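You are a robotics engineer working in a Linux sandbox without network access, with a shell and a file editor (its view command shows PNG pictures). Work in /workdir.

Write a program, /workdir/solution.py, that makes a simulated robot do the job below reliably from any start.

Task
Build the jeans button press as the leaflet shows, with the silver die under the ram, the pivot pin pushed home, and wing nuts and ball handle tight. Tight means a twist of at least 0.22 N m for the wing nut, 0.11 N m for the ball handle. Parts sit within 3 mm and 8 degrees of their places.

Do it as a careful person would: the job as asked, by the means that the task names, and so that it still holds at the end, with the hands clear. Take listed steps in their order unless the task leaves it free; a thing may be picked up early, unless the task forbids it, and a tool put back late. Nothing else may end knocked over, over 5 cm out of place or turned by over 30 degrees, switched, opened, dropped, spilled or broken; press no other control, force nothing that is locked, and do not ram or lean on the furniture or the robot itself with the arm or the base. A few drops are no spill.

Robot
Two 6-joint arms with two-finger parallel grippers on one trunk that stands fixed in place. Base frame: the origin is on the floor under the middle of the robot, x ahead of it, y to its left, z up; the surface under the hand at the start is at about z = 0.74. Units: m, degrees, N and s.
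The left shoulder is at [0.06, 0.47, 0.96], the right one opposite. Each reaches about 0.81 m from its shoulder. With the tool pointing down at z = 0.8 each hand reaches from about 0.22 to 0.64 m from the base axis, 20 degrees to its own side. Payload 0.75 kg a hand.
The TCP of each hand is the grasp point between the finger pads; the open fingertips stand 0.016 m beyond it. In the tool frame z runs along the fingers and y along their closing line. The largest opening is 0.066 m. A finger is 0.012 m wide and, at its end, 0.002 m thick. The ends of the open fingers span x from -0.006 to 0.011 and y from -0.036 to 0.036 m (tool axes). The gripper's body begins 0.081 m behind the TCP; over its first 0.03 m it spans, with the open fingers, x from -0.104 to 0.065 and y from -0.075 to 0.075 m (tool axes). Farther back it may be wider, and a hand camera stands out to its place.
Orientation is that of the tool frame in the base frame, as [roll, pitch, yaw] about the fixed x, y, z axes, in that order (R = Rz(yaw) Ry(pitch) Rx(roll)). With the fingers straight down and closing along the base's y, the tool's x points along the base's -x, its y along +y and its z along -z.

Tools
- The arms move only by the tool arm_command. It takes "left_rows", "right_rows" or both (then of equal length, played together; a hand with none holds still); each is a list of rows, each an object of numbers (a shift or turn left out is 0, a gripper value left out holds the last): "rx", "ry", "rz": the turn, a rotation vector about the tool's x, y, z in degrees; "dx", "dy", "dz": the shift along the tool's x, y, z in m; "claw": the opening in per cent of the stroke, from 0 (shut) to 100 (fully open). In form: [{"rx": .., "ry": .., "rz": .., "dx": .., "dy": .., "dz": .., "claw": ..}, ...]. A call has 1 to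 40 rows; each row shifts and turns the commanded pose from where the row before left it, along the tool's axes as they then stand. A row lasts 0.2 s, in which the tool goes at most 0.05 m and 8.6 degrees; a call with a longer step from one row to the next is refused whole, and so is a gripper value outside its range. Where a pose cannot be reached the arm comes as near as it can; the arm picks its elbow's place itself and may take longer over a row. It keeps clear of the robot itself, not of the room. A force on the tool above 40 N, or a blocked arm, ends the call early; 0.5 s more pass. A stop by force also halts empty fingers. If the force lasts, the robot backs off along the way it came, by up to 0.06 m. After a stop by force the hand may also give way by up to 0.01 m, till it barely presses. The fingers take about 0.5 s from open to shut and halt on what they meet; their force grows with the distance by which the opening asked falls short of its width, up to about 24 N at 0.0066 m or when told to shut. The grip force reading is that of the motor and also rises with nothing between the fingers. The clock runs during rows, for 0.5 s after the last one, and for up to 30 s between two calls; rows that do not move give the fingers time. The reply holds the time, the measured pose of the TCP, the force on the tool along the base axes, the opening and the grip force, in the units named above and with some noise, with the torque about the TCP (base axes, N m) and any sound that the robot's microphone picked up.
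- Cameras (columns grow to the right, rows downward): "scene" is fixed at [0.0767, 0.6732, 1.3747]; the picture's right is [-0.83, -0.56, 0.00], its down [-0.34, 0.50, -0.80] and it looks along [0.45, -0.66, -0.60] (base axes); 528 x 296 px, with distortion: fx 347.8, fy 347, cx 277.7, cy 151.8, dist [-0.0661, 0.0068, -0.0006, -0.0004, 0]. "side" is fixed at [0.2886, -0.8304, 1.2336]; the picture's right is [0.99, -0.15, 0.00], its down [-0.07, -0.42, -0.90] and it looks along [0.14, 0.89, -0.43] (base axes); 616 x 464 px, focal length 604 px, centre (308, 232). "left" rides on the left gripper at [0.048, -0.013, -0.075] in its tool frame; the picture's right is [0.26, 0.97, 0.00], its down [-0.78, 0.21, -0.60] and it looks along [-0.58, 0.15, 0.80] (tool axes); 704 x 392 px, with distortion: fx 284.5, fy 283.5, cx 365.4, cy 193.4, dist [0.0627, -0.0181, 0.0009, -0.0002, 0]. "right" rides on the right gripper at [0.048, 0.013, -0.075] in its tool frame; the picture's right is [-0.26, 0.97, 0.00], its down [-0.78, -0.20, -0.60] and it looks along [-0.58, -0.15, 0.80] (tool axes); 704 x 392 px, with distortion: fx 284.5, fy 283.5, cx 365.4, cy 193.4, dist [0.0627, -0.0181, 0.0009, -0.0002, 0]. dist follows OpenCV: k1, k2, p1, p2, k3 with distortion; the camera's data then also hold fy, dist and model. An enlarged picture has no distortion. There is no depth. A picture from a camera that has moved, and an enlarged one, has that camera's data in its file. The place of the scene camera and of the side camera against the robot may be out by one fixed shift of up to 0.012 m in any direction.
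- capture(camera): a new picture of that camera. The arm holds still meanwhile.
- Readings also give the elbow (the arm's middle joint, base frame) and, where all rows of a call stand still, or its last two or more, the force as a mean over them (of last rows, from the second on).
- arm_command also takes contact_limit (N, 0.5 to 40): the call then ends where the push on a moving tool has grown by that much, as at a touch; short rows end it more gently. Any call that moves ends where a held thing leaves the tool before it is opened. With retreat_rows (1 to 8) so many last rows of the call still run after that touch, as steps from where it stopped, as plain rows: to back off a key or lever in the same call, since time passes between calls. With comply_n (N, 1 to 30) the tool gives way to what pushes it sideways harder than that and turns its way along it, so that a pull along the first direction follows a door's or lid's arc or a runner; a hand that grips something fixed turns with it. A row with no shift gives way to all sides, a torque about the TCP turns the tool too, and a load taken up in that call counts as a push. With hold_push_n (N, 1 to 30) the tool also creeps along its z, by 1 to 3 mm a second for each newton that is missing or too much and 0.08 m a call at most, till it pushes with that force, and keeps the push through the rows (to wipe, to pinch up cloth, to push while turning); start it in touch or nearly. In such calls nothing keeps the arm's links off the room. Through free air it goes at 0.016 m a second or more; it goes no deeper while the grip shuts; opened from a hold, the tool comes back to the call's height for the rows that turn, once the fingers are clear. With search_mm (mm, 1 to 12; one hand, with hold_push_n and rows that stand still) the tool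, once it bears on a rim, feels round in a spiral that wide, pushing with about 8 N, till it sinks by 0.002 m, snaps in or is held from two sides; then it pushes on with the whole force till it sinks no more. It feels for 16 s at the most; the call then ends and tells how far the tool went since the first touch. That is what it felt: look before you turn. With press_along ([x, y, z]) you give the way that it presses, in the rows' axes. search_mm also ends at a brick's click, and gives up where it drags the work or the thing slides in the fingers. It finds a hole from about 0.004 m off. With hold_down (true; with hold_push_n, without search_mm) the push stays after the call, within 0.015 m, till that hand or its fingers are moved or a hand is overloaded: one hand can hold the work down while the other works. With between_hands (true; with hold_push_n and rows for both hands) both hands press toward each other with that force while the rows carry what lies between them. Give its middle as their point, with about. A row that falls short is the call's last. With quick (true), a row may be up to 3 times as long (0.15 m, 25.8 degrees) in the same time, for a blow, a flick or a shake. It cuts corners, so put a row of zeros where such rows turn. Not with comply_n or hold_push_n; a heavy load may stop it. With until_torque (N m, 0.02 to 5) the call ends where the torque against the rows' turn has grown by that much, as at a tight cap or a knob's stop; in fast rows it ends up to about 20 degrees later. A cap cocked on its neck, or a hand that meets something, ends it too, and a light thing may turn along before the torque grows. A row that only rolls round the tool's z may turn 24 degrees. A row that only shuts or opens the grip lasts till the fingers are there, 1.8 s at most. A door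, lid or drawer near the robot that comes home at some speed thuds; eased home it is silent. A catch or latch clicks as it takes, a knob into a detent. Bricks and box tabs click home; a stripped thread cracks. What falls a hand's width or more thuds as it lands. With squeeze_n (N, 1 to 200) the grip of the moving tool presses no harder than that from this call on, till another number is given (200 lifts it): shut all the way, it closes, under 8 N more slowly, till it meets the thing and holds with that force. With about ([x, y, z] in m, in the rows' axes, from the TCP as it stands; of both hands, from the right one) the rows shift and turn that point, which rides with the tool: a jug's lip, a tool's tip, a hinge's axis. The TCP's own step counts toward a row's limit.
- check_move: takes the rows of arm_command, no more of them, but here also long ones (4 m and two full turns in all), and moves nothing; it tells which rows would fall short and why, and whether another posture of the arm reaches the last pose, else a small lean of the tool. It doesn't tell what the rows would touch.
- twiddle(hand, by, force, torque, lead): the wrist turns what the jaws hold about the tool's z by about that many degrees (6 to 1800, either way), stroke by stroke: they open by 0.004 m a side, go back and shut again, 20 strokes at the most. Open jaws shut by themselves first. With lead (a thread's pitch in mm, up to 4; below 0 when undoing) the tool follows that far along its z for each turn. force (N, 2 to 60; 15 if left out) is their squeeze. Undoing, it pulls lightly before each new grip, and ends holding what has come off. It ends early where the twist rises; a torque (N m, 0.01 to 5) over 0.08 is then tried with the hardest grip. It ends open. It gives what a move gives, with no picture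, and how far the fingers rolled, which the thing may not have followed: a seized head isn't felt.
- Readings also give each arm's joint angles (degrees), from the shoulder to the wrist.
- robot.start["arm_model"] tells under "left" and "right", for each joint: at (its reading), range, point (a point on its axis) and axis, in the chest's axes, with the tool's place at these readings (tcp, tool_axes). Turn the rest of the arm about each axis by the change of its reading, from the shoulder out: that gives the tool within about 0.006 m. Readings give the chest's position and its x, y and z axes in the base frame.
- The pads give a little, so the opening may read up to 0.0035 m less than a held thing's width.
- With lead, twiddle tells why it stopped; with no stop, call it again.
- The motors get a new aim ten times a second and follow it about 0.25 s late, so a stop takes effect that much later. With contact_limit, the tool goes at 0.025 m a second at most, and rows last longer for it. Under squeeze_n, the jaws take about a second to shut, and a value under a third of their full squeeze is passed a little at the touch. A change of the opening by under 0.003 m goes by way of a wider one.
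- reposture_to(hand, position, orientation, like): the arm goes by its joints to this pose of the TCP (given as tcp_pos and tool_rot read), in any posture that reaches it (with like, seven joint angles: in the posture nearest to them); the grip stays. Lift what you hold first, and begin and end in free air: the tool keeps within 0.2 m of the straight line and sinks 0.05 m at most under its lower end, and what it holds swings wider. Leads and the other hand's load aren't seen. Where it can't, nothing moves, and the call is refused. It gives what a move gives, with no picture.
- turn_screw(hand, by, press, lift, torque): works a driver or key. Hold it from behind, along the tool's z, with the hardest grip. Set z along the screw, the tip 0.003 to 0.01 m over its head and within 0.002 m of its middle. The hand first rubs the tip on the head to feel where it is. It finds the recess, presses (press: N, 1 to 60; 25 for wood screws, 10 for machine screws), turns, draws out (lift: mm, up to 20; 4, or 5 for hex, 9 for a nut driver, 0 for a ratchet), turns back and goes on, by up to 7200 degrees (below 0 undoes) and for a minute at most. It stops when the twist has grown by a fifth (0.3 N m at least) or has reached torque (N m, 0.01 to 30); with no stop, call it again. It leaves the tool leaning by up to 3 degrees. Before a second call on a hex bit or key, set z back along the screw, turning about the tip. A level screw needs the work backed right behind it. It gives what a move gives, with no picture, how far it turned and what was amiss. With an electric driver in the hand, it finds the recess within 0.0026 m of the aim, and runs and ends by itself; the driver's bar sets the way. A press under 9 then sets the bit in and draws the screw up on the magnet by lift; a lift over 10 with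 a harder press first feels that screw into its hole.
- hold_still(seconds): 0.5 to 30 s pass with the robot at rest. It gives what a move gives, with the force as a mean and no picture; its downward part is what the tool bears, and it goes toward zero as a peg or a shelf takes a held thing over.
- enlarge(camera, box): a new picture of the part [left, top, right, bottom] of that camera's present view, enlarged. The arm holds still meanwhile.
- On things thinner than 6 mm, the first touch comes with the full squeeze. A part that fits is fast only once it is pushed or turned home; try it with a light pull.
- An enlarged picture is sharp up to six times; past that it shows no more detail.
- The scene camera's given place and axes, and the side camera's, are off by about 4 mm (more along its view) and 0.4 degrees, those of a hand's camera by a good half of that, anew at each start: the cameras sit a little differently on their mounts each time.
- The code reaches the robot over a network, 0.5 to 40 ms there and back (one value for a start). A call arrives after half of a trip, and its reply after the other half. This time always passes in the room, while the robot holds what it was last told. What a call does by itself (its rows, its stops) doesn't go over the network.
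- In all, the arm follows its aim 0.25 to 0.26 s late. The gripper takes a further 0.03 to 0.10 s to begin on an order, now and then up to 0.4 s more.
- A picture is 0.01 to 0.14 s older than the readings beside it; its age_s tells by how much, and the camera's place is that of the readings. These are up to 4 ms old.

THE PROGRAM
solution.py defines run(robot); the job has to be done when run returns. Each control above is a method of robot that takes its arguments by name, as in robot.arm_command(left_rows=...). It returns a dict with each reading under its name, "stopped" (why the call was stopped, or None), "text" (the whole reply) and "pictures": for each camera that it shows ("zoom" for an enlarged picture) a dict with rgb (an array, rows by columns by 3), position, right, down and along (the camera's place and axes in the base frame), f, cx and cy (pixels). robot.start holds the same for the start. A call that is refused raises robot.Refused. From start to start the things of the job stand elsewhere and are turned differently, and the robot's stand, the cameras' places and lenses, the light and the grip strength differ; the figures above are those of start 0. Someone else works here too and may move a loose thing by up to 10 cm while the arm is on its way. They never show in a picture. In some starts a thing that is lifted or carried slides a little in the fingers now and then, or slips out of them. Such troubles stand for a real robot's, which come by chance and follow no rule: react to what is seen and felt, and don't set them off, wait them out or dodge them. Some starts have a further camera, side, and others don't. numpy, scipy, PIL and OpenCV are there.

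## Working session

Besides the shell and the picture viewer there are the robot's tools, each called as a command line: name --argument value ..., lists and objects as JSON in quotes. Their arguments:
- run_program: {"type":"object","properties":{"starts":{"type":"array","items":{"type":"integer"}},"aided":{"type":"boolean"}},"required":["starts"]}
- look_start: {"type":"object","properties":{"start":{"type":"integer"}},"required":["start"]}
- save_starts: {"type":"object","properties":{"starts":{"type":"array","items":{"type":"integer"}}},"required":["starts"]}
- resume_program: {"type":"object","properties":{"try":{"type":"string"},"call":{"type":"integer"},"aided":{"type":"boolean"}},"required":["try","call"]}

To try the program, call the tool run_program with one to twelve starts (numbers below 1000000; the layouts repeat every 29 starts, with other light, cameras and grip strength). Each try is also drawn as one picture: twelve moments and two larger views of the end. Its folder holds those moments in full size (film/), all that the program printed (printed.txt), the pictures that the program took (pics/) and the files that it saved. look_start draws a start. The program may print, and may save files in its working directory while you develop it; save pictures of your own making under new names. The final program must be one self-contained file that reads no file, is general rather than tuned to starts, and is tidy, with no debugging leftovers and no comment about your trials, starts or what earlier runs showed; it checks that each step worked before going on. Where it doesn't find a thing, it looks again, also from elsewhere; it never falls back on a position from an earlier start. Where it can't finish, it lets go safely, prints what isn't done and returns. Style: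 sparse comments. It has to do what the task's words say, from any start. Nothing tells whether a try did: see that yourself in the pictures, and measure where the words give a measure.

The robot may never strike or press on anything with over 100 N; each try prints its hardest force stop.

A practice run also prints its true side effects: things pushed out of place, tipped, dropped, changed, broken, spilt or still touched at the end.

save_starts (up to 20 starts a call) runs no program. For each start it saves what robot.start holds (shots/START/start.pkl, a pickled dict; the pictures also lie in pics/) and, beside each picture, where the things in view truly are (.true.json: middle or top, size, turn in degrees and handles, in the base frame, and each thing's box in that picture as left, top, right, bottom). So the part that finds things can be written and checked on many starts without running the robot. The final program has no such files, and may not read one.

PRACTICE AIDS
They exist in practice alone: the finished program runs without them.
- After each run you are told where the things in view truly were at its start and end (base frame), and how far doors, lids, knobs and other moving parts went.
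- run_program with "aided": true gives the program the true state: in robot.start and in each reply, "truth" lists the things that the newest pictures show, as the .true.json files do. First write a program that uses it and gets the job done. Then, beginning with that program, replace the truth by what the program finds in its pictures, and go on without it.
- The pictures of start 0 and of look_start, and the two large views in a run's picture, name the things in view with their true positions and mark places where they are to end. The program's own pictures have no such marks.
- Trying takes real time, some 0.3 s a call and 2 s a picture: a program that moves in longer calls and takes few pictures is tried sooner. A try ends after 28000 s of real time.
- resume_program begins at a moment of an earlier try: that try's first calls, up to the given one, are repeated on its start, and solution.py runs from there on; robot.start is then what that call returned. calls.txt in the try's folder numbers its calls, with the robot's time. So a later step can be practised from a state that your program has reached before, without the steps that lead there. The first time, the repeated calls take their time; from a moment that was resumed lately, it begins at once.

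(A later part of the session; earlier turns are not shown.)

```bash
cd /workdir && sed -n 820,1083p src/job.py
```

```text
            turns = max(wings - LAG - spin, 0) / (2 * math.pi)
            nut.turns += turns
            nut.T = due = at(S, 0, 0, -np.clip(nut.height, 0, PITCH * turns) * 1000, rot_z(-2 * math.pi * turns))
            arm.drive(fork.way(S, spin, spin + 20 * DEG), pace=0.03, free=False)
            spin += 20 * DEG
            arm.jaws(PASSING)
            if stiff or near or strayed or count % 4 == 0:
                self.aim(arm, nut.seat.target, nut.centre)
                self.watch(arm, nut)
                lag = wrap(2 * (heading(nut.T) - heading(due))) / 2
                stops = stops + 1 if stiff or abs(lag) > 19 * DEG else 0
                note('  lag', lag / DEG, 'turns', nut.turns)
                tell(nut.kind)
                if stiff and (nut.turns > 5 or nut.height < 0.0025) or stops > (1 if nut.turns > 6.9 or nut.height < 0.0003 else 6):
                    break
        if stiff:
            nut.forks.pop()
        self.withdraw(arm, 0.035)

    def tighten_nut(self, nut):
        """One stroke with the fingers shut on the hub; returns the twist that was reached."""
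        wrench = plan_wrench([self.space(arm, nut) for arm in self.arms], nut.T, nut.forks)
        arm, wings = wrench.arm, heading(nut.T)
        self.come_over(nut, wrench, wrench.high)
        change = wrap(2 * (heading(nut.T) - wings)) / 2
        if abs(change) > 25 * DEG:
            raise Setback('the wings do not stand as expected')
        wrench.high, wrench.low = wrench.high + change, wrench.low + change
        self.reach(arm, wrench.pose(nut.T, wrench.high), 0.035)
        arm.jaws(0.0165)
        arm.slide(shifted(arm.tool, -UP * 0.002), pace=0.003, free=False)
        arm.jaws(0)
        note('  hub', arm.width * 1e3, 'miss', arm.miss(wrench.pose(nut.T, wrench.high), TIP)[0] * 1e3)
        if not 0.011 < arm.width < 0.021:
            raise Setback('missed the hub of the wing nut')
        spin, twist = self.tighten(wrench, shifted(nut.T, -UP * 0.003), wrench.high, 1.85 * TIGHT[nut.kind])
        if twist < 0.12 and arm.width > 0.011:
            nut.forks.pop()
        nut.T = nut.T @ pose(rot_z(min(spin + 20 * DEG - wrench.high, 0)))
        arm.jaws(wrench.OPENING + 0.004)
        self.withdraw(arm, 0.035)
        self.watch(arm, nut)
        tell(nut.kind)
        return twist

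    def screw_ball(self, ball):
        """Runs the ball down its stud stroke by stroke, and tightens it."""
        choices = orbits([self.space(arm, ball) for arm in self.arms], ball.seat.P)
        orbit = max(choices, key=lambda orbit: min((orbit.high - orbit.low) / DEG, 240) - 20 * orbit.price
                    - 40 * sum(orbit.hold.resembles(other) for other in ball.failed))
        ball.failed.append(orbit.hold)
        note('  orbit', orbit.hold.arm.side, orbit.hold.pitch / DEG, orbit.hold.flip, (orbit.high - orbit.low) / DEG, orbit.price)
        arm = orbit.arm
        self.enter(ball, orbit, orbit.high)
        skews, idle, stiff, firm = [], [JOINT_DRAG], False, 0
        while ball.turns < 14:
            S, drag = self.axis(ball), np.clip(np.median(idle[-7:]), 0.03, 0.12)
            arm.settle(orbit.pose(S, orbit.high), 0.0013, tries=4)
            self.grip(orbit)
            if stiff:
                goal = drag + 2 * TIGHT[ball.kind]
                spin, twist = self.tighten(orbit, S, orbit.high, goal)
                arm.jaws(orbit.hold.width + SLACK)
                firm = firm + (3 if twist >= goal else 1) if twist > drag + 1.3 * TIGHT[ball.kind] else 0
                if firm > (2 if ball.turns > 5.3 else 8):
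                    return self.withdraw(arm, 0.035)
            else:
                spin, twist = self.run_down(orbit, S, np.mean(skews or [np.zeros(3)], 0), 150 if ball.turns < 4.3 else 60, drag + 0.1)
            note('  stroke', ball.turns, 'stiff' if stiff else '', 'by', (orbit.high - spin) / DEG, 'twist %.2f' % twist, 'drag %.2f' % drag, 'miss', arm.miss(orbit.pose(S, spin), TIP)[0] * 1e3)
            ball.turns += max(orbit.high - spin, 0.1) / (2 * math.pi)
            stiff = twist > drag + 0.1 or ball.turns > 7.5
            idle += [twist] * (not stiff)
            gauging = len(skews) < 2 and spin == orbit.low
            if gauging:
                self.watch(arm, ball)
            last = self.axis(ball)
            arm.drive(orbit.way(last, spin, orbit.high), pace=0.03)
            self.watch(arm, ball)
            if gauging:
                skews.append((last - self.axis(ball))[:3, 3] * (1, 1, 0))
            tell(ball.kind)
        raise Setback('the ball does not get tight')

    def run_down(self, orbit, S, skew, longest, limit):
        """One quick stroke, in pieces of at most so many degrees, till the twist passes the limit; returns the last spin and twist."""
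        arm, spin = orbit.arm, orbit.high
        for end in np.linspace(orbit.high, orbit.low, 2 + int((orbit.high - orbit.low) / (longest * DEG)))[1:]:
            try:
                arm.drive(orbit.way(S, spin, end, skew), pace=0.03, free=False, until_torque=0.15)
                spin, twist = end, orbit.twist
            except Halted:
                arm.resync()
                spin, twist = spin + 0.5 - (spin + 0.5 - heading(inv(S) @ arm.tool @ orbit.hold.G)) % (2 * math.pi), 1.0
            note('   piece', (orbit.high - spin) / DEG, twist)
            if twist > limit:
                break
        arm.jaws(orbit.hold.width + SLACK)
        return spin, twist

    def measure_pin(self, pin, arm):
        """How far the pin stands out from home, as seen from this arm's pose or else from another."""
        seat, frame = pin.seat, self.scene.frame
        for arm in itertools.chain([arm] if arm else [], self.viewers(apply(seat.P, (0, 0, 0.045)), 3)):
            self.aim(arm, frame, apply(seat.P, (0, 0, 0.03)))
            view = arm.zoom(apply(seat.P, [(0, 0, 0.02), (0, 0, 0.08)]), 0.015)
            T, share = fit_pin(view, seat.P, self.blockers(pin, view.T[:3, 3], seat.P)) if view else (None, 0)
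            if share > 0.45:
                pin.T = T
                short = (apply(inv(seat.P) @ T, (0, 0, 0.041)) - (0, 0, 0.041))
                note('  pin', short * 1e3, share)
                tell('pin', 'lever')
                return short[2]
            note('  pin not seen', share)
        pin.built, pin.doubtful = False, True
        raise Setback('the pin is not in the fork')

    def push_home(self, pin):
        """Pushes the pin on with the fingertips, then squeezes its head toward the far cheek, which puts no load on the press."""
        frame, arm, home = self.scene.frame, next((arm for arm in self.arms if not arm.parked), None), False
        for _ in range(6):
            short = self.measure_pin(pin, arm)
            if home and short < 0.0025:
                return
            pinch = short < 0.0125
            arm, local, q = plan_pin([self.space(arm, pin) for arm in self.arms], frame.T, pinch, max(short, 0))
            self.use(arm)
            self.go(arm, q)
            arm.jaws(STROKE if pinch else 0, 200 if pinch else 10)
            self.aim(arm, frame, apply(frame.T, local[:3, 3]))
            T, way = frame.T @ local, pin.seat.way
            if pinch:
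                self.reach(arm, shifted(T, -way * short / 2), 0.04)
                arm.jaws(0.046 + short / 2)
                arm.slide(T, pace=0.003, free=False)
                arm.jaws(0.039)
                note('  pinch', arm.width * 1e3)
                home = 0.0443 < arm.width < 0.0475
                arm.resync()
                arm.jaws(0.058)
            else:
                self.reach(arm, shifted(T, -way * (short + 0.005)), 0.04)
                arm.slide(shifted(T, -way * 0.003), pace=0.003, free=False)
                note('  shove', arm.miss(T, TIP)[0] * 1e3)
                arm.slide(shifted(arm.tool, -way * 0.008), pace=0.004)
            self.withdraw(arm)
        raise Setback('the pin does not go home')

    def find_lever(self):
        """Measures the lever on the press from a distance; returns the arm that looked."""
        lever = self.scene.lever
        for arm in self.viewers(apply(lever.T, (0.01, 0, 0.02)), 3):
            if self.aim(arm, lever, apply(lever.T, (0.05, 0, 0.01) if not self.scene.pin.built else (-0.04, 0, 0.01))):
                tell('lever', 'ball', 'pin')
                return arm
        lever.built, lever.doubtful = self.scene.pin.built, not self.scene.pin.built
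        raise Setback('the lever is not to be seen in the fork')

    def align_lever(self):
        """Shifts the lever along the fork till the holes for the pin meet."""
        lever = self.scene.lever
        if not lever.built:
            self.mount(lever)
        for turn in range(4):
            self.find_lever()
            off = (inv(lever.seat.P) @ lever.T)[0, 3]
            note('  lever along', off * 1e3)
            if abs(off) < 0.0013 + 0.0002 * turn or turn == 3:
                return
            stance = plan_grip(self.scene, self.arms, lever)
            arm, hold = stance.hold.arm, stance.hold
            self.use(arm)
            self.go(arm, stance.q_entry)
            arm.jaws(stance.opening + 0.006)
            self.aim(arm, self.scene.frame, lever.centre)
            self.reach(arm, lever.T @ inv(hold.G), hold.entry)
            arm.resync()
            arm.jaws(0)
            if abs(arm.width - hold.width) < 0.003:
                arm.settle(shifted(arm.tool, -lever.seat.P[:3, 0] * off), 0.0005, TIP)
                arm.resync()
            arm.jaws(stance.opening + 0.006)
            self.withdraw(arm, hold.entry)

    def centre_lever(self, ball):
        """Sets the lever straight in its fork, where turning the ball has left it to one side."""
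        lever = self.scene.lever
        for turn in range(3):
            arm = self.find_lever()
            off = apply(inv(lever.seat.P) @ lever.T, (-0.072, 0, 0))[1]
            note('  lever off', off * 1e3)
            if abs(off) < 0.002 or turn == 2:
                return arm
            orbit = min(orbits([self.space(arm, ball) for arm in self.arms], ball.seat.P), key=lambda orbit: orbit.price)
            arm, spin = orbit.arm, (orbit.high + orbit.low) / 2
            self.enter(ball, orbit, spin)
            T = orbit.pose(self.axis(ball), spin)
            self.grip(orbit)
            arm.settle(shifted(T, -lever.seat.P[:3, 1] * off), 0.0006, tries=6)
            arm.resync()
            arm.jaws(orbit.hold.width + SLACK)
            self.withdraw(arm, 0.035)

    def mount(self, part):
        """One step of the leaflet, from however far it has got."""
        if part.T is None:
            self.seek([part])
        if part.T is None:
            raise Setback('the %s is not to be found' % part.kind)
        if not part.built:
            if part.kind == 'pin':
                self.align_lever()
            self.insert(part)
            checkpoint(self, '%din' % self.scene.parts.index(part))
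        if part.kind == 'wing nut':
            self.screw_nut(part)
        elif part.kind == 'pin':
            self.push_home(part)
        elif part.kind == 'ball':
            self.screw_ball(part)

    def look_over(self):
        pin, ball = self.scene.parts[-2:]
        if self.measure_pin(pin, self.centre_lever(ball)) > 0.0013:
            self.push_home(pin)

    def persist(self, step, *arguments):
        """Carries a step out, taking it up again after each setback; returns whether it worked."""
        for attempt in range(7):
            try:
                if attempt and step != self.survey:
                    self.let_go()
                    if self.scene.base.doubtful:
                        self.seek_press()
                    self.seek([part for part in self.scene.parts if part.doubtful])
                step(*arguments)
                return True
            except Exception as trouble:
                print('setback:', trouble)
                blame(trouble)
        return False

    def finish(self):
        """Leaves the hands empty and clear."""
        for _ in range(3):
                if any(arm.held or not arm.in_step for arm in self.arms):
                    self.let_go()
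                return self.use(None)
            for arm in self.arms:
                    if not arm.parked:
                        self.withdraw(arm)

    def build(self):
        """Does the job; returns what is left undone."""
        undone = list(self.scene.parts)
        if self.persist(self.survey):
            checkpoint(self, 'survey')
            self.persist(self.stage)
            while undone and self.persist(self.mount, undone[0]):
                undone.pop(0)
        checked = not undone and self.persist(self.look_over)
        self.finish()
        return [part.kind for part in undone] + ['the last check'] * (not checked)
```

```bash
cd /workdir && cat src/scene.py
```

```text
X, Y, Z = (1, 0, 0), (0, 1, 0), (0, 0, 1)
# Where a part is gripped: centre, closing axis, width, how far the fingertips reach past the centre (mm), and a price.
GRIPS = {
    'frame': [((28, 0, 129), X, 27.4, 13, 0), ((22, 0, 129), Y, 26, 13, 0.4)],
    'washer': [((0, 0, 1), Y, 18, 3.5, 0), ((0, 0, 1), Y, 18, 0.5, 3)],
    'wing nut': [((0, 0, 12.5), X, 33.6, 5, 0), ((0, 0, 7), Y, 14, 3, 0), ((0, 0, 7), (1, 2, 0), 14, 3, 2), ((0, 0, 7), (-1, 2, 0), 14, 3, 2)],
    'silver die': [((0, 0, 19.5), Y, 22, 5, 0)],
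    'brass die': [((0, 0, 19.5), Y, 18, 5, 0)],
    'black die': [((0, 0, 19.5), Y, 18, 5, 0)],
    'spring': [((0, 0, 17), Y, 18.4, 5, 0)],
    'ram': [((0, 0, 80), Y, 22, 6, 0)],
    'lever': [((10, 0, 12), Y, 11.6, 5.5, 0), ((10, 0, 9.3), Z, 18.6, 3, 1)],
    'pin': [((0, 0, 41), Y, 17, 4.5, 0)],
    'ball': [((0, 0, 21.5), Y, 32, 7, 0)],
}
# The ways a part can rest on the table, as turns about its x and y, and before these about its z (degrees).
RESTS = {
    'frame': [(0, 0), (85, 0), (-85, 0)],
    'washer': [(0, 0)],
    'wing nut': [(0, 0), (121, 0), (180, 0), (90, 0, 12), (90, 0, -12)],
    'silver die': [(0, 0), (0, 90), (0, 180)],
    'brass die': [(0, 0), (0, 90), (0, 180)],
    'black die': [(0, 0), (0, 90), (0, 180)],
    'spring': [(0, 0), (0, 90)],
    'ram': [(0, 0), (0, 86), (0, 180)],
    'lever': [(0, 0), (90, 0), (-90, 0)],
    'pin': [(90, 0), (180, 0)],
    'ball': [(0, 0), (0, 69), (0, 180)],
}
# The ways a part may be put down between two grips, and their prices.
PAUSES = {
    'frame': [((0, 0), 0)], 'washer': [((0, 0), 3)], 'wing nut': [((0, 0), 0), ((121, 0), 3), ((38, 0), 2)],
    'silver die': [((0, 0), 1), ((0, 90), 1)], 'brass die': [((0, 0), 1), ((0, 90), 1)], 'black die': [((0, 0), 1), ((0, 90), 1)],
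    'spring': [((0, 0), 0), ((0, 90), 2)], 'ram': [((0, 86), 0)], 'lever': [((0, 0), 0), ((90, 0), 2), ((-90, 0), 2)],
    'pin': [((90, 0), 0)], 'ball': [((0, 0), 0), ((0, 69), 3)],
}
# Patches of the board (cm from its middle), in each of which the freest spot is a place to put things down.
CELLS = (((-17, -14, -11), (-8, -4, 0, 4), (7, 9, 11), (13, 15)),
         ((-29, -26, -23), (-20, -17, -14), (-11, -8, -5), (-2, 0, 2), (5, 8, 11), (14, 17, 20), (23, 26, 29)))
SPINS = {'frame': 1, 'lever': 1, 'wing nut': 2}
LIFT = 0.03


def lattice(centre, half, step, z=BOARD_Z):
    xs, ys = (np.arange(-h, h + step / 2, step) + c for c, h in zip(centre, np.broadcast_to(half, 2)))
    return np.stack(np.meshgrid(xs, ys, z, indexing='ij'), -1).reshape(-1, 3)


def lying(kind, way, yaw):
    """The pose of a part that rests in this way with its middle over the origin."""
    shape, R = SHAPES[kind], rot_z(yaw) @ rot(np.radians([*way[:2], 0])) @ rot_z(sum(way[2:]) * DEG)
    return pose(R, -np.r_[(R @ shape.middle)[:2], (shape.corners @ R[2]).min()])


def rolls(kind, T):
    """Whether this is a wing nut on the side of its hub."""
    return kind == 'wing nut' and abs(T[2, 2]) < 0.25


def play(kind, T, shift):
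    """The leeway of a part that rests as in T, within so many mm."""
    tilt = 1.5 if kind in ('frame', 'ram', 'pin') else 0.5
    return leeway((shift, shift, 0.3 + tilt / 2), 6 if rolls(kind, T) else (tilt, tilt, 8))


class Part:
    def __init__(self, kind, T=None):
        self.kind, self.shape, self.T = kind, SHAPES[kind], T
        self.built = self.doubtful = self.snug = False
        self.seat, self.failed, self.forks, self.turns = None, [], [], 0.0

    @property
    def centre(self):
        return apply(self.T, self.shape.middle)

    @property
    def height(self):
        """How far it is above its seat."""
        return self.T[2, 3] - self.seat.P[2, 3]


class Scene:
    def __init__(self):
        self.board, self.holders, self.base = Part('board'), Part('holders'), Part('base')
        self.parts = [Part(kind) for kind in ('frame', 'washer', 'washer', 'wing nut', 'wing nut', 'silver die', 'brass die',
                                              'black die', 'spring', 'ram', 'lever', 'pin', 'ball')]
        self.frame, self.lever, self.pin = self.parts[0], self.parts[10], self.parts[11]
        self.letdowns = []

    def things(self, *but):
        return [p for p in [self.holders, self.base] + self.parts if p.T is not None and p not in but]

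    def doubt(self, part):
        """Notes that a part did not turn out as it was found."""
        part.doubtful = True
        self.letdowns.append((part.kind, part.centre))

    def points(self, *but):
        """Points all over the things; till the frame is found, also wherever its top may be."""
        P = np.vstack([apply(p.T, p.shape.skin) for p in self.things(*but)])
        if self.frame.T is None:
            P = np.vstack([P, lattice(self.board.T[:2, 3], (0.2, 0.46), 0.02, BOARD_Z + 0.17)])
        return P[P[:, 2] > BOARD_Z + 0.001]

    def move(self, target, T):
        """Gives a thing a new pose, and takes along what is built on it."""
        change, target.T = T @ inv(target.T), T
        for part in self.parts:
            if part.built and part.seat.target is target:
                self.move(part, change @ part.T)

    def hidden(self, point, eye):
        return any(p.shape.hides(apply(inv(p.T), [point]), apply(inv(p.T), eye))[0] for p in self.things())

    def level(self, P, rim=0.0):
        on_board = np.all(np.abs(P[..., :2] - self.board.T[:2, 3]) < np.add((0.21, 0.34), rim), -1)
        return np.where(on_board, BOARD_Z, TABLE_Z)

    def support(self, P):
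        """The height of what a thing at these places would lie on."""
        z = self.level(P)
        for part in [self.holders, self.base] + [self.frame] * self.frame.built:
            local = np.abs(apply(inv(part.T), P)[..., None, :2] - part.shape.decks[:, :2]) < part.shape.decks[:, 2:4]
            z = np.maximum(z, (local.all(-1) * (part.T[2, 3] + part.shape.decks[:, 4])).max(-1))
        return z

    def lattice(self, centre, half, step):
        places = lattice(centre, half, step)
        places[:, 2] = self.support(places)
        return places

    def room(self, P):
        """The least gap between these points and the table, the leaflet behind the board, and the robot's stand."""
        leaflet = self.board.T[0, 3] + 0.222 + 0.45 * (P[:, 2] - TABLE_Z) - P[:, 0]
        return min((P[:, 2] - self.level(P, 0.002)).min(), leaflet.min(), np.maximum(P[:, 0] - 0.205, P[:, 2] - 0.86).min())

    def rest(self, kind, way, yaw, place):
        """The pose of a part that rests with its middle over this place; over an edge it leans."""
        T = shifted(lying(kind, way, yaw), (*place[:2], self.support(place)))
        if kind in MASS:
            P, centre = apply(T, SHAPES[kind].skin), apply(T, MASS[kind][1])
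            P = P[P[:, 2] < P[:, 2].min() + 0.001]
            if np.ptp(self.support(P)) > 0.001:
                A = np.column_stack([np.ones(len(P)), np.cross(P - centre, UP)[:, :2]])
                rise, a, b = linprog([1, 0, 0], -A, P[:, 2] - self.support(P), bounds=[(None, None), (-0.2, 0.2), (-0.2, 0.2)]).x
                T = shifted(turned(T, np.r_[centre[:2], P[:, 2].min()], (a, b, 0)), UP * rise)
        return T


class Space:
    """The free room for one arm, among the given points."""

    def __init__(self, scene, arm, points):
        self.scene, self.arm, self.points = scene, arm, points
        self.high = points[points[:, 2] > 0.82]
        self.palm = palm(-arm.sign)

    def gap(self, T, opening, held=None):
        local = apply(inv(T), self.points)
        local = local[(np.abs(local - (-0.02, 0, -0.11)) < (0.115, 0.1, 0.155)).all(1)]
        gap = 0.025
        for shape, spare, near in ((fingers(round(opening * 1000)), 0, (local[:, 2] > -0.1) & (np.abs(local[:, 0]) < 0.055)),
                                   (self.palm, 0.005, local[:, 2] < -0.045)):
            gap = min(gap, self.scene.room(apply(T, shape.corners)) - spare)
            if near.any():
                gap = min(gap, shape.gap(local[near]).min() - spare)
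        if held is not None:
            gap = min(gap, self.gap_of(held[0], T @ held[1]))
        return gap

    def gap_of(self, shape, T, table=True):
        local = apply(inv(T), self.points)
        local = local[np.abs(local - shape.middle).max(1) < shape.radius + 0.02]
        return min(self.scene.room(apply(T, shape.corners)) if table else 1, shape.gap(local).min() if len(local) else 1)

    def forearm(self, q):
        elbow, wrist = apply(self.arm.stand, self.arm.chain.frames(q)[2][2:4])
        if not len(self.high):
            return 1.0
        share = np.clip((self.high - elbow) @ (wrist - elbow) / 0.09, 0, 1)
        return np.linalg.norm(self.high - elbow - share[:, None] * (wrist - elbow), axis=1).min() - 0.045

    def route(self, start, goal, opening, held=None, margin=0.018):
        """Joint waypoints that keep clear of everything, or None."""
        arm = self.arm

        def gap(q):
            return min(self.gap(arm.fk(q), opening, held), self.forearm(q))

        ends = [(arm.fk(q), min(gap(q), 0.004) - 0.0015) for q in (start, goal)]

        def free(q):
            T = arm.fk(q)
            need = min([margin] + [least + 7 * margin * np.linalg.norm(T[:3, 3] - E[:3, 3]) for E, least in ends])
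            return T[0, 3] > 0.17 and T[1, 3] * arm.sign > -0.36 and gap(q) >= need

        def clear(a, b):
            count = 2 + int(np.abs(b - a) @ (0.7, 0.7, 0.5, 0.25, 0.25, 0.12) / 0.012)
            return all(free(a + (b - a) * k / count) for k in sorted(range(1, count + 1), key=lambda k: -(k & -k)))

        def exits(q):
            T, found = arm.fk(q), []
            ways = [UP, -T[:3, 2]] + [unit(v * (1, 1, 0)) for v in (-T[:3, 2], T[:3, 3] - self.scene.base.centre)]
            for far, way in [(0, UP)] + list(itertools.product((0.04, 0.09), ways)):
                out = arm.ik(shifted(T, way * far), q)
                if out is None or np.abs(out - q).max() > 0.7 or (far and not clear(q, out)):
                    continue
                path = [out] if far else []
                found.append((far, path))
                for k in range(1, 5):
                    higher = out - np.radians([0, 7, 0, 0, 0, 0])
                    if not clear(out, higher):
                        break
                    out = higher
                    found.append((far + 0.06 * k + 0.01, path + [out]))
            return found

        if clear(start, goal):
            return [goal]
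        pairs = sorted(itertools.product(exits(start), exits(goal)), key=lambda p: p[0][0] + p[1][0])
        for (_, out), (_, home) in pairs[:60] + pairs[60::5]:
            if clear((out or [start])[-1], (home or [goal])[-1]):
                return out + home[::-1] + [goal]
        return self.route(start, goal, opening, held, margin / 2) if margin > 0.005 else None

    def carry(self, start, goal, hold, G, toil=0.97):
        """Joint waypoints that bear the frame upright and spare the shoulder, or None."""
        arm, held = self.arm, ('frame', G)
        A, B = arm.fk(start), arm.fk(goal)
        M = B[:3, :3] @ A[:3, :3].T
        yaw = math.atan2(M[1, 0] - M[0, 1], M[0, 0] + M[1, 1])
        ends = [(T, min(self.gap(T, hold.width, (SHAPES['frame'], G)), 0.004) - 0.002) for T in (A, B)]

        def follow(lift, turn):
            up = np.array([0, 0, -lift * DEG])
            limbs, path = [start[:3], start[:3] + up, goal[:3] + up, goal[:3]], [start]
            for leg in range(3):
                count = 1 + int(max(np.abs(limbs[leg + 1] - limbs[leg]).max() / 0.03, (leg == 1) * abs(turn) / 0.07))
                for share in np.arange(1, count + 1) / count:
                    done = np.clip(leg - 1 + share, 0, 1)
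                    R = rot_z(turn * done) @ between(A, pose(rot_z(-yaw)) @ B, done)[:3, :3]
                    q = arm.turned_to(limbs[leg] + (limbs[leg + 1] - limbs[leg]) * share, R, path[-1])
                    if q is None or np.abs(q - path[-1]).max() > 0.35:
                        return None
                    if q[1] < min(start[1] - 0.005, path[-1][1] - 1e-6) and arm.toil(q, held) > toil:
                        return None
                    path.append(q)
            return path[1:] if np.abs(path[-1] - goal).max() < 0.01 else None

        def free(q, margin):
            T = arm.fk(q)
            need = min([margin] + [least + 12 * margin * np.linalg.norm(T[:3, 3] - E[:3, 3]) for E, least in ends])
            return min(self.gap(T, hold.width, (SHAPES['frame'], G)), self.forearm(q)) >= need

        paths = [follow(lift, turn) for lift in (0, 4, 8, 12, 17, 23) for turn in (yaw, yaw - math.copysign(2 * math.pi, yaw))]
        return next((path for margin in (0.024, 0.012) for path in paths[2:] + paths[:2] if path and all(free(q, margin) for q in path)), None)
```

```bash
cd /workdir && cat src/plan.py
```

```text
class Hold:
    """One way to have a part in the fingers; G is the part's pose in the tool's frame."""

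    def __init__(self, arm, kind, grip, pitch, flip):
        centre, axis, width, depth, self.price = grip
        y = unit(axis)
        z = rot(y * pitch) @ ((0, 1, 0) if y[2] else -UP)
        R = np.column_stack([np.cross(y * flip, z), y * flip, z])
        self.G = inv(pose(R, (centre - R @ (3.2, 0, 16.5 - depth)) / 1000))
        self.arm, self.kind, self.grip, self.pitch, self.flip = arm, kind, grip, pitch, flip
        self.centre, self.width = np.divide(centre, 1000), width / 1000
        self.corners = np.vstack([fingers(round(width) + 6).corners, palm(-arm.sign).corners])

    def resembles(self, other):
        return (self.arm, self.grip, self.flip) == (other.arm, other.grip, other.flip) and abs(self.pitch - other.pitch) < 15 * DEG

    def fits(self):
        own, shut = apply(self.G, SHAPES[self.kind].skin), fingers(round(self.width * 1000) + 3)
        return min(shape.gap(own + (0, 0, back)).min() for shape in (shut, palm(-self.arm.sign)) for back in (0, 0.01, 0.025)) > 0

    def entry(self):
        """How far back the fingers are clear of the part."""
        own = apply(self.G, SHAPES[self.kind].skin)
        return max(0.04, 0.028 - own[np.abs(own[:, :2]).max(1) < 0.04, 2].min())


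def holds(arm, kind):
    pitches = range(-170 if kind in ('frame', 'lever') else 0, 181, 10)
    return [Hold(arm, kind, grip, pitch * DEG, flip) for grip in GRIPS[kind] for pitch in pitches for flip in (1, -1)]


def strain(arm, T, near=None):
    """How awkward one pose or many are for fine work; about 1 near a limit."""
    q, stretch, spare = arm.solve(T, near)
    bend, rise = np.abs(q[..., 4]), T[..., 2, 2]
    cost = ((np.maximum(np.maximum(stretch - 0.54, 0.27 - stretch), 0) / 0.045) ** 2 + (np.maximum(30 * DEG - bend, 0) / (18 * DEG)) ** 2
            + (np.maximum(14 * DEG - spare, 0) / (10 * DEG)) ** 2 + 0.5 * (1 + rise) + 0.05 * q[..., 3] ** 2)
    return np.where((bend < 5 * DEG) | (spare < 1 * DEG) | (stretch > 0.595) | (stretch < 0.16) | (rise > 0.2), np.inf, cost)


class Stance:
    """The arm with a hold on a part that lies at P: it comes along its fingers and leaves by rise, or the other way round."""

    def __init__(self, hold, P, rise, slack):
        self.hold, self.P, self.rise, self.opening = hold, P, rise, hold.width + 2 * slack
        self.T = P @ inv(hold.G)
        self.entry, self.lifted = shifted(self.T, -self.T[:3, 2] * hold.entry), shifted(self.T, rise)
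        self.q = hold.arm.solve(self.T)[0]
        self.q_entry, self.q_lifted = (hold.arm.ik(T, self.q) for T in (self.entry, self.lifted))
        self.q_over = self.q_lifted
        if hold.kind == 'frame' and self.q_lifted is not None:
            self.q_lifted = hold.arm.turned_to(self.q[:3] - (0, 0, rise[2] / Chain.FORE), self.T[:3, :3], self.q)
            self.q_over = hold.arm.solve(shifted(self.T, 0.6 * rise), self.q)[0] - np.radians([0, 3, 0, 0, 0, 0])

    def widen(self, P):
        """Opens the fingers so far that they pass a part that lies askew at P; False if they cannot."""
        own = apply(inv(self.T) @ P, SHAPES[self.hold.kind].skin)
        while self.opening < STROKE - 0.002:
            if min(fingers(round(self.opening * 1000)).gap(own + (0, 0, back)).min() for back in (0, 0.008, 0.02)) > 0.003:
                return True
            self.opening += 0.003
        return False

    def price(self, space):
        """What narrow gaps and an awkward way in or out cost."""
        hold = self.hold
        if not hold.fits or any(q is None or np.abs(q - self.q).max() > 0.8 for q in (self.q_entry, self.q_lifted, self.q_over)):
            return math.inf
        gap = space.forearm(self.q)
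        for T, opening in ((self.T, self.opening), (self.T, hold.width), (self.entry, self.opening),
                           (between(self.T, self.entry, 0.4), self.opening), (self.lifted, hold.width)):
            gap = min(gap, space.gap(T, opening))
            if gap < 0.0003:
                return math.inf
        toil = max(hold.arm.toil(self.q, (hold.kind, hold.G)) - 0.92, 0)
        return 1.5 * (max(0.006 - gap, 0) / 0.005) ** 2 + 0.3 * min(float(strain(hold.arm, self.lifted, self.q)), 10) + 4 * toil


class Station:
    """A place where a part is picked up or put down: the poses that will do, and the cost of each hold on each."""

    def __init__(self, P, rise, spins, slack, price=0.0, seat=None):
        self.P, self.rise, self.slack, self.price, self.seat = P, np.asarray(rise, float), slack, price, seat
        self.poses = [P @ pose(rot_z(2 * math.pi * k / spins)) for k in range(spins)]
        self.prices, self.plain = [0.0] * spins, spins
        self.stances = {}

    def loosen(self, askew=False):
        """Adds grips that are a little high; with askew also those that turn the lever as the fingers shut."""
        for height in (0.0015, 0.003):
            self.poses += [shifted(P, UP * height) for P in self.poses[:self.plain]]
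            self.prices += [0.8 + 500 * height] * self.plain
        centre = apply(self.P, np.divide(GRIPS['lever'][0][0], 1000))
        for yaw, roll, height in itertools.product((0, -15, 15, -25, 25, -35, 35, -45, 45) * askew, (0, -8, 8, -16, 16, -24, 24), (0, 2)):
            P = turned(turned(self.P, centre, self.P[:3, 0] * roll * DEG), centre, UP * yaw * DEG)
            self.poses.append(shifted(P, UP * (height + abs(roll) / 10) / 1000))
            self.prices.append(1 + (yaw / 25) ** 2 + (roll / 14) ** 2 + height)
        return self

    def rate(self, grips, spaces):
        self.spaces, self.costs = spaces, []
        for arm, group in itertools.groupby(grips, lambda hold: hold.arm):
            group = list(group)
            T = np.array(self.poses)[None] @ np.array([inv(hold.G) for hold in group])[:, None]
            cost = strain(arm, T) + np.array([hold.price for hold in group])[:, None] + self.prices
            lowest = (T[..., 2, :3] @ np.array([hold.corners.T for hold in group])).min(-1) + T[..., 2, 3]
            cost[lowest < spaces[arm].scene.level(self.P[:3, 3])] = np.inf
            if self.seat:
                ray = T[..., :3, :3] @ unit((0, 0, 0.012) - arm.lens[:3, 3])
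                cost += 0.8 * (1 - np.abs(ray @ unit(self.rise)))
            self.costs.append(cost)
        self.costs = np.vstack(self.costs)
        return self

    def check(self, grips, h):
        """Checks the cheapest pose for a hold against the room; returns its stance if that had been done before."""
        k, hold = int(self.costs[h].argmin()), grips[h]
        if (h, k) in self.stances:
            return self.stances[h, k]
        space = self.spaces[hold.arm]
        stance = self.stances[h, k] = Stance(hold, self.poses[k], self.rise, self.slack)
        if k >= 3 * self.plain and not (stance.widen(self.P) and space.gap_of(SHAPES[hold.kind], stance.P, False) > 0.004):
            self.costs[h, k] = math.inf
        else:
            self.costs[h, k] += stance.price(space)
        if self.seat and self.costs[h, k] < math.inf:
            self.costs[h, k] += self.seat(stance, space)
        return None


def cheapest_chain(stations, grips, fewest, most):
    """The cost of the best way from the first station to the last in so many legs, and its first pick and put."""
    least = np.array([station.costs.min(1) for station in stations])
    prices, last = np.array([station.price for station in stations]), len(stations) - 1
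    no_first_put, no_pick = np.zeros(least.shape), np.zeros(least.shape)

    @functools.lru_cache(None)
    def linked(source, goal, h):
        hold, ends = grips[h], (stations[source].check(grips, h).q_lifted, stations[goal].check(grips, h).q_over)
        return hold.kind != 'frame' or stations[source].spaces[hold.arm].carry(*ends, hold, hold.G) is not None

    while True:
        spent, layers = np.r_[0, np.full(last, np.inf)], []
        for legs in range(1, most + 1):
            picked = spent[:, None] + least + no_pick
            put = picked.min(0) + least + prices[:, None] + (no_first_put if legs == 1 else 0)
            layers.append((put[last].min() if legs >= fewest else math.inf, picked.argmin(0), put.argmin(1)))
            spent = np.r_[np.inf, put[1:last].min(1), np.inf]
        count = int(np.argmin([layer[0] for layer in layers]))
        if layers[count][0] == math.inf:
            return math.inf, None, None
        chain, k = [], last
        for _, source, hold in layers[count::-1]:
            chain.insert(0, (source[hold[k]], k, hold[k]))
            k = chain[0][0]
        ends = [(last, chain[-1][2])] + [(k, h) for *both, h in chain for k in both]
        unchecked = next(((k, h) for k, h in ends if stations[k].check(grips, h) is None), None)
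        if unchecked:
            least[unchecked] = stations[unchecked[0]].costs[unchecked[1]].min()
            continue
        source, goal, h = next((leg for leg in chain[::-1] if not linked(*leg)), (None,) * 3)
        if source is None:
            return (layers[count][0], *(stations[k].check(grips, chain[0][2]) for k in chain[0][:2]))
        (no_pick[source] if source else no_first_put[goal])[h] = math.inf


def free_stations(scene, kind, space):
    """Stations on free parts of the board at which a part can be put down to be gripped anew."""
    shape, found = SHAPES[kind], []
    taken = cKDTree(space.points[:, :2])
    for way, price in PAUSES[kind]:
        count = 1 if way == (0, 0) and kind not in SPINS else 18
        for yaw in np.arange(count) * 2 * math.pi / count:
            P = shifted(scene.board.T @ lying(kind, way, yaw), UP * 0.002 * (kind == 'washer'))
            foot = apply(P, shape.skin)[:, :2]
            foot = foot[np.unique(np.round(foot / 0.008), axis=0, return_index=True)[1]]
            for xs, ys in itertools.product(*CELLS):
                places = np.array(list(itertools.product(xs, ys))) / 100
                room = np.minimum(taken.query(foot + places[:, None], distance_upper_bound=0.05)[0].min(1), 0.05)
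                room[np.any(np.abs(foot + places[:, None] - scene.board.T[:2, 3]) > (0.205, 0.335), (1, 2))] = 0
                if room.max() > 0.014:
                    station = Station(shifted(P, (*places[room.argmax()], 0)), UP * LIFT, SPINS.get(kind, 12 if count > 1 else 24),
                                      0.005, 2.5 + price + 0.012 / room.max())
                    found.append(station.loosen() if price > 2 else station)
    return found


def plan_transfer(scene, arms, part, goal, coming=None):
    """The first pick and put on a part's way to the goal station, and whether that put is the last.

    With coming, the points of what is yet to be built: the move that gets the part out from behind it, or None if it can stay.
    """
    points = scene.points(part)
    now = {arm: Space(scene, arm, points) for arm in arms}
    later = now if coming is None else {arm: Space(scene, arm, np.vstack([points, coming])) for arm in arms}
    grips = [hold for arm in arms for hold in holds(arm, part.kind)]
    for hold in grips:
        hold.price += 1.2 * sum(hold.resembles(other) for other in part.failed)

    def start(spaces):
        P = part.T @ pose(rot_z(-math.atan(part.T[2, 0] / part.T[2, 1]))) if rolls(part.kind, part.T) else part.T
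        return Station(P, UP * LIFT, SPINS.get(part.kind, 24), 0.005).loosen(part.kind == 'lever').rate(grips, spaces)

    first = start(later)
    cost, pick, put = cheapest_chain([first, goal.rate(grips, later)], grips, 1, 1)
    if cost > 5.5:
        pauses = [station.rate(grips, later) for station in free_stations(scene, part.kind, later[arms[0]])]
        cost, pick, put = cheapest_chain([first] + pauses + [goal], grips, 1, 3)
        if coming is not None:
            sooner, pick, put = cheapest_chain([start(now)] + pauses + [goal], grips, 2, 3)
            note('stage?', part.kind, cost, sooner)
            if sooner < cost - 0.2:
                return pick, put, False
    if coming is not None:
        return None
    if pick is None:
        scene.doubt(part)
        raise Setback('no way to grip the ' + part.kind)
    note('plan', part.kind, pick.hold.arm.side, pick.hold.grip[:2], round(pick.hold.pitch / DEG), pick.hold.flip, cost, put in goal.stances.values())
    return pick, put, put in goal.stances.values()


def plan_grip(scene, arms, part):
    """A stance at which a part can be gripped where it is."""
    grips = [hold for arm in arms for hold in holds(arm, part.kind)]
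    station = Station(part.T, UP * 0.005, 1, 0.005).rate(grips, {arm: Space(scene, arm, scene.points(part)) for arm in arms})
    while station.costs.min() < math.inf:
        stance = station.check(grips, int(station.costs.min(1).argmin()))
        if stance:
            return stance
    raise Setback('no way to grip the ' + part.kind)


def plan_put(scene, part, arm):
    """A stance at which a held part can be put down out of the way."""
    spaces, hold = {arm: Space(scene, arm, scene.points(part))}, arm.hold
    stations = [station.rate([hold], spaces) for station in free_stations(scene, part.kind, spaces[arm])]
    while True:
        station = min(stations, key=lambda station: station.costs.min() + station.price, default=None)
        if station is None or station.costs.min() == math.inf:
            raise Setback('no place to put the %s down' % part.kind)
        stance = station.check([hold], 0)
        if stance and (not arm.heavy or spaces[arm].carry(arm.q, stance.q_over, hold, arm.held[1])):
            return stance
        if stance:
            station.costs.flat[station.costs.argmin()] = math.inf


ARC = 6 * DEG
SLACK = 0.012
# The openings at which the fingers drive the wings and pass them, and how far the wings then lag behind the tool.
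DRIVING, PASSING, LAG = 0.021, 0.043, 52 * DEG


def arc(space, T, q, S, opening, steps, margin=0.003):
    """Joint waypoints that take the tool from T clockwise round the z axis of S as far as there is room."""
    path = []
    for k in range(1, steps + 1):
        U = turned(T, S[:3, 3], -S[:3, 2] * k * ARC)
        before, q = q, space.arm.ik(U, q, 0.59, 5 * DEG)
        if q is None or np.abs(q - before).max() > 0.4 or abs(q[4]) < 14 * DEG or min(space.gap(U, opening), space.forearm(q)) < margin:
            break
        path.append(q)
    return path


class Orbit:
    """An arc round the ball's axis along which an arm can turn it with one hold: from the spin high down to low."""

    def __init__(self, hold, high, path, price):
        self.hold, self.arm, self.path, self.price = hold, hold.arm, path, price
        self.high, self.low = high, high - ARC * (len(path) - 1)

    @property
    def twist(self):
        """The torque about the vertical: the mean of two ways to reckon it."""
        return (self.arm.torque[2] - self.arm.twist / self.arm.told[2, 2]) / 2

    def pose(self, S, spin):
        return S @ pose(rot_z(spin)) @ inv(self.hold.G)

    def joints(self, S, spin):
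        return self.arm.solve(self.pose(S, spin), self.path[int(np.clip((self.high - spin) / ARC, 0, len(self.path) - 1))])[0]

    def way(self, S, start, end, skew=np.zeros(3)):
        """Joint waypoints between two spins; over the whole arc the axis shifts by skew."""
        return [self.joints(shifted(S, skew * (self.high - spin) / (self.high - self.low)), spin)
                for spin in np.linspace(start, end, 2 + int(abs(end - start) / ARC))[1:]]


def above(spaces, S):
    return [Space(space.scene, space.arm, space.points[space.points[:, 2] > S[2, 3] + 0.009]) for space in spaces]


def orbits(spaces, S):
    found = []
    for space, pitch, flip in itertools.product(above(spaces, S), (0, 6, 12, 18, 24, 30, 37, 45, 55), (1, -1)):
        hold = Hold(space.arm, 'ball', GRIPS['ball'][0], pitch * DEG, flip)
        poses = np.array([S @ pose(rot_z(-k * ARC)) @ inv(hold.G) for k in range(60)])
        cost, (q, stretch, spare) = strain(space.arm, poses), space.arm.solve(poses)
        _, far, left = space.arm.solve(poses @ pose(None, (0, 0, -0.035)))
        cost[(stretch > 0.587) | (far > 0.594) | (np.minimum(spare, left) < 4 * DEG)] = np.inf
        cost += [c < 4 and 4 * max(1.4 - 200 * min(space.gap(T, hold.width + SLACK), space.forearm(j)), 0) ** 2 for c, T, j in zip(cost, poses, q)]
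        for limit in (1.5, 4):
            linked = (np.abs(q - np.roll(q, -1, 0)).max(1) < 0.3) & (cost < limit) & np.roll(cost < limit, -1)
            for first in np.flatnonzero(linked & ~np.roll(linked, 1)):
                k = (first + np.arange(min(np.argmin(np.roll(linked, -first)), 50) + 1)) % 60
                if len(k) > 4:
                    found.append(Orbit(hold, -first * ARC, q[k], cost[k].mean() + 0.3 * cost[k].max() + 0.03 * max(pitch - 24, 0)))
    if not found:
        raise Setback('no way to turn the ball')
    return found


class Fork:
    """The parted fingers as a fork that drives a nut by its wings: the tool leans clear of the frame and rolls about its own axis."""

    HEIGHT, OPENING, DODGE = 0.01, PASSING, 0.007

    def __init__(self, arm, tilt, yaw):
        self.arm, self.tilt, self.yaw = arm, tilt, yaw
        self.lean = rot(rot_z(yaw)[:, 1] * tilt)
        self.high = self.low = self.price = None
        self.room = 0.0

    @property
    def twist(self):
        return self.arm.twist * math.cos(self.tilt)

    @property
    def spin(self):
        x = self.lean.T @ self.arm.tool[:3, 0]
        return self.low - 1 + (math.atan2(x[1], x[0]) - self.low + 1) % (2 * math.pi)

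    @property
    def tips(self):
        """How high the fingertips are in the mean, for the lower one to stay above the washer, which is room below the nut."""
        slope = math.sin(self.tilt)
        return max(0.006, (DRIVING / 2 + 0.003) * slope, (PASSING / 2 - self.DODGE * slope) * slope - 0.0007 - self.room)

    @property
    def point(self):
        """The point of the tool that lies on the nut's axis."""
        return TIP - (0, 0, (self.HEIGHT - self.tips) / math.cos(self.tilt))

    def pose(self, S, spin):
        R = self.lean @ rot_z(spin) * (1, -1, -1)
        return pose(R, S[:3, 3] + UP * self.HEIGHT - R @ self.point)

    def joints(self, S, spin, passing=False):
        """The tool stays as deep as it is. Passing, it dodges to the upper side while one finger is low."""
        T, arm = self.pose(S, spin), self.arm
        goal = apply(T, self.point) - T[:3, 2] * (arm.miss(T, self.point)[0] @ T[:3, 2])
        dodge = self.DODGE * T[2, 1] ** 2 / math.sin(self.tilt) * (passing and self.room < 0.003)
        return arm.reaching(self.point, goal - dodge * self.lean @ rot_z(self.yaw)[:, 0], arm.solve(T, arm.q)[0][5], 0)

    def way(self, S, start, end, passing=False):
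        spins = np.linspace(start, end, 2 + int(abs(end - start) / (22 * DEG)))
        return [self.joints(S, spin, passing and spin != end) for spin in spins]

    def wings(self, S):
        """The highest spin of the wings behind which the fingers can still close in."""
        return self.high + 42 * DEG - (self.high + 42 * DEG - heading(S)) % math.pi

    def awkwardness(self, poses, shunned):
        cost = np.max([strain(self.arm, poses @ pose(None, (0, 0, -back))) * share for back, share in ((0, 1), (0.035, 0.5))], 0)
        return cost + (self.tilt / (17 * DEG)) ** 2 + 2 * sum(
            type(other) is type(self) and other.arm is self.arm and angle_between(self.lean, other.lean) < 0.15 for other in shunned)

    def narrowness(self, space, poses, q):
        return np.array([5 * max(1 - min(space.gap(T, self.OPENING), space.forearm(j)) / 0.0065, 0) ** 2 for T, j in zip(poses, q)])


class Wrench(Fork):
    """The fingers shut on the nut's hub, where the wings cannot slip past them; good for a short stroke from the spin high."""

    HEIGHT, OPENING = 0.006, 0.028

    def __init__(self, arm, tilt, yaw, high):
        super().__init__(arm, tilt, yaw)
        self.high, self.low = high, high - 80 * DEG

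    @property
    def tips(self):
        across, along = np.abs(self.lean @ rot_z(self.high))[2, :2]
        return 0.005 * across + max(0.0025, 0.009 * along + 0.001, (self.OPENING / 2 + 0.002) * along - 0.001)

    def joints(self, S, spin):
        return self.arm.reaching(self.point, S[:3, 3] + UP * self.HEIGHT, self.arm.solve(self.pose(S, spin), self.arm.q)[0][5], 0.5)


def plan_fork(spaces, S, shunned):
    """The best fork with room for strokes of half a turn."""
    options, spins = [], -np.arange(36) * 10 * DEG
    for space, tilt, yaw in itertools.product(above(spaces, S), range(6, 40, 3), range(0, 360, 15)):
        fork = Fork(space.arm, tilt * DEG, yaw * DEG)
        poses = np.array([fork.pose(S, spin) for spin in spins])
        cost = fork.awkwardness(poses, shunned)
        options.append((cost.min(), cost, fork, space, poses))
    best, windows = None, (np.arange(36)[:, None] + np.arange(24)) % 36
    for least, cost, fork, space, poses in sorted(options, key=lambda option: option[0]):
        if least >= (best.price if best else math.inf):
            break
        q = space.arm.solve(poses)[0]
        cost += fork.narrowness(space, poses, q)
        # A stroke should end where the leaning fingers do not ride up on the wings.
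        riding = (fork.tilt / (20 * DEG) * np.sin(spins - 230 * DEG - fork.yaw - 22 * DEG)) ** 2
        prices = np.where(np.abs(np.diff(q[windows], axis=1)).max((1, 2)) < 0.4, cost[windows].max(1) + 0.8 * riding, np.inf)
        first = prices.argmin()
        fork.high, fork.low, fork.price = spins[first], spins[first] - 230 * DEG, prices[first]
        if fork.price < (best.price if best else least + 7):
            best = fork
    if best is None:
        raise Setback('no way to turn the wing nut')
    return best


def plan_wrench(spaces, S, shunned):
    """The best wrench for a nut whose wings stand as in S."""
    options, best = [], None
    for space, tilt, yaw, half in itertools.product(above(spaces, S), range(3, 34, 3), range(0, 360, 15), (0, math.pi)):
        wrench = Wrench(space.arm, tilt * DEG, yaw * DEG, heading(S) + half - 20 * DEG)
        poses = np.array([wrench.pose(S, spin) for spin in np.linspace(wrench.high, wrench.low + 15 * DEG, 5)])
        cost = wrench.awkwardness(poses, shunned) + (poses[0, 2, 1] / 0.3) ** 2 + (poses[0, 2, 1] / 0.28) ** 6 + 0.3 * space.arm.parked
        options.append((cost.max(), cost, wrench, space, poses))
    for least, cost, wrench, space, poses in sorted(options, key=lambda option: option[0]):
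        if least >= (best.price if best else math.inf):
            break
        q = space.arm.solve(poses)[0]
        narrow = wrench.narrowness(space, poses, q)
        wrench.price = np.max(cost + narrow)
        if narrow.max() < 5 and np.abs(np.diff(q, axis=0)).max() < 0.5 and wrench.price < (best.price if best else math.inf):
            best = wrench
    if best is None:
        raise Setback('no way to tighten the wing nut')
    return best


def plan_pin(spaces, frame, pinch, short):
    """An arm, its pose in the frame's axes when it has got the pin home, and the joint angles from which it sets out.

    Its fingers span the pin's head and the far cheek beside the pin's tip, or without pinch stand shut behind the head.
    """
    options = []
    for space, pitch, flip in itertools.product(spaces, range(-90, 91, 10), (1, -1)):
        out = rot_y(pitch * DEG) @ UP
        y = unit(5 * out + (0, 46, 0)) * flip if pinch else np.cross(out, (0, flip, 0))
        z = -unit(out - y * (out @ y))
        R = np.column_stack([np.cross(y, z), y, z])
        tip = (28, -9.5, 158.2) + 3.5 * out if pinch else (28, -40.5, 158.2) - 4 * out
        local = pose(R, tip / 1000 - R @ TIP)
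        T = frame @ local
        first = shifted(T, -frame[:3, 1] * (short / 2 if pinch else short + 0.005))
        q = space.arm.ik(shifted(first, -T[:3, 2] * 0.04), space.arm.solve(T)[0])
        if q is not None and min(space.gap(first, STROKE * pinch), space.gap(T, STROKE * pinch), space.forearm(q)) > 0.001:
            options.append((float(strain(space.arm, T)) + (pitch / 90) ** 2, space.arm, local, q))
    if min([math.inf] + [option[0] for option in options]) == math.inf:
        raise Setback('no way to push the pin')
    return min(options, key=lambda option: option[0])[1:]
```

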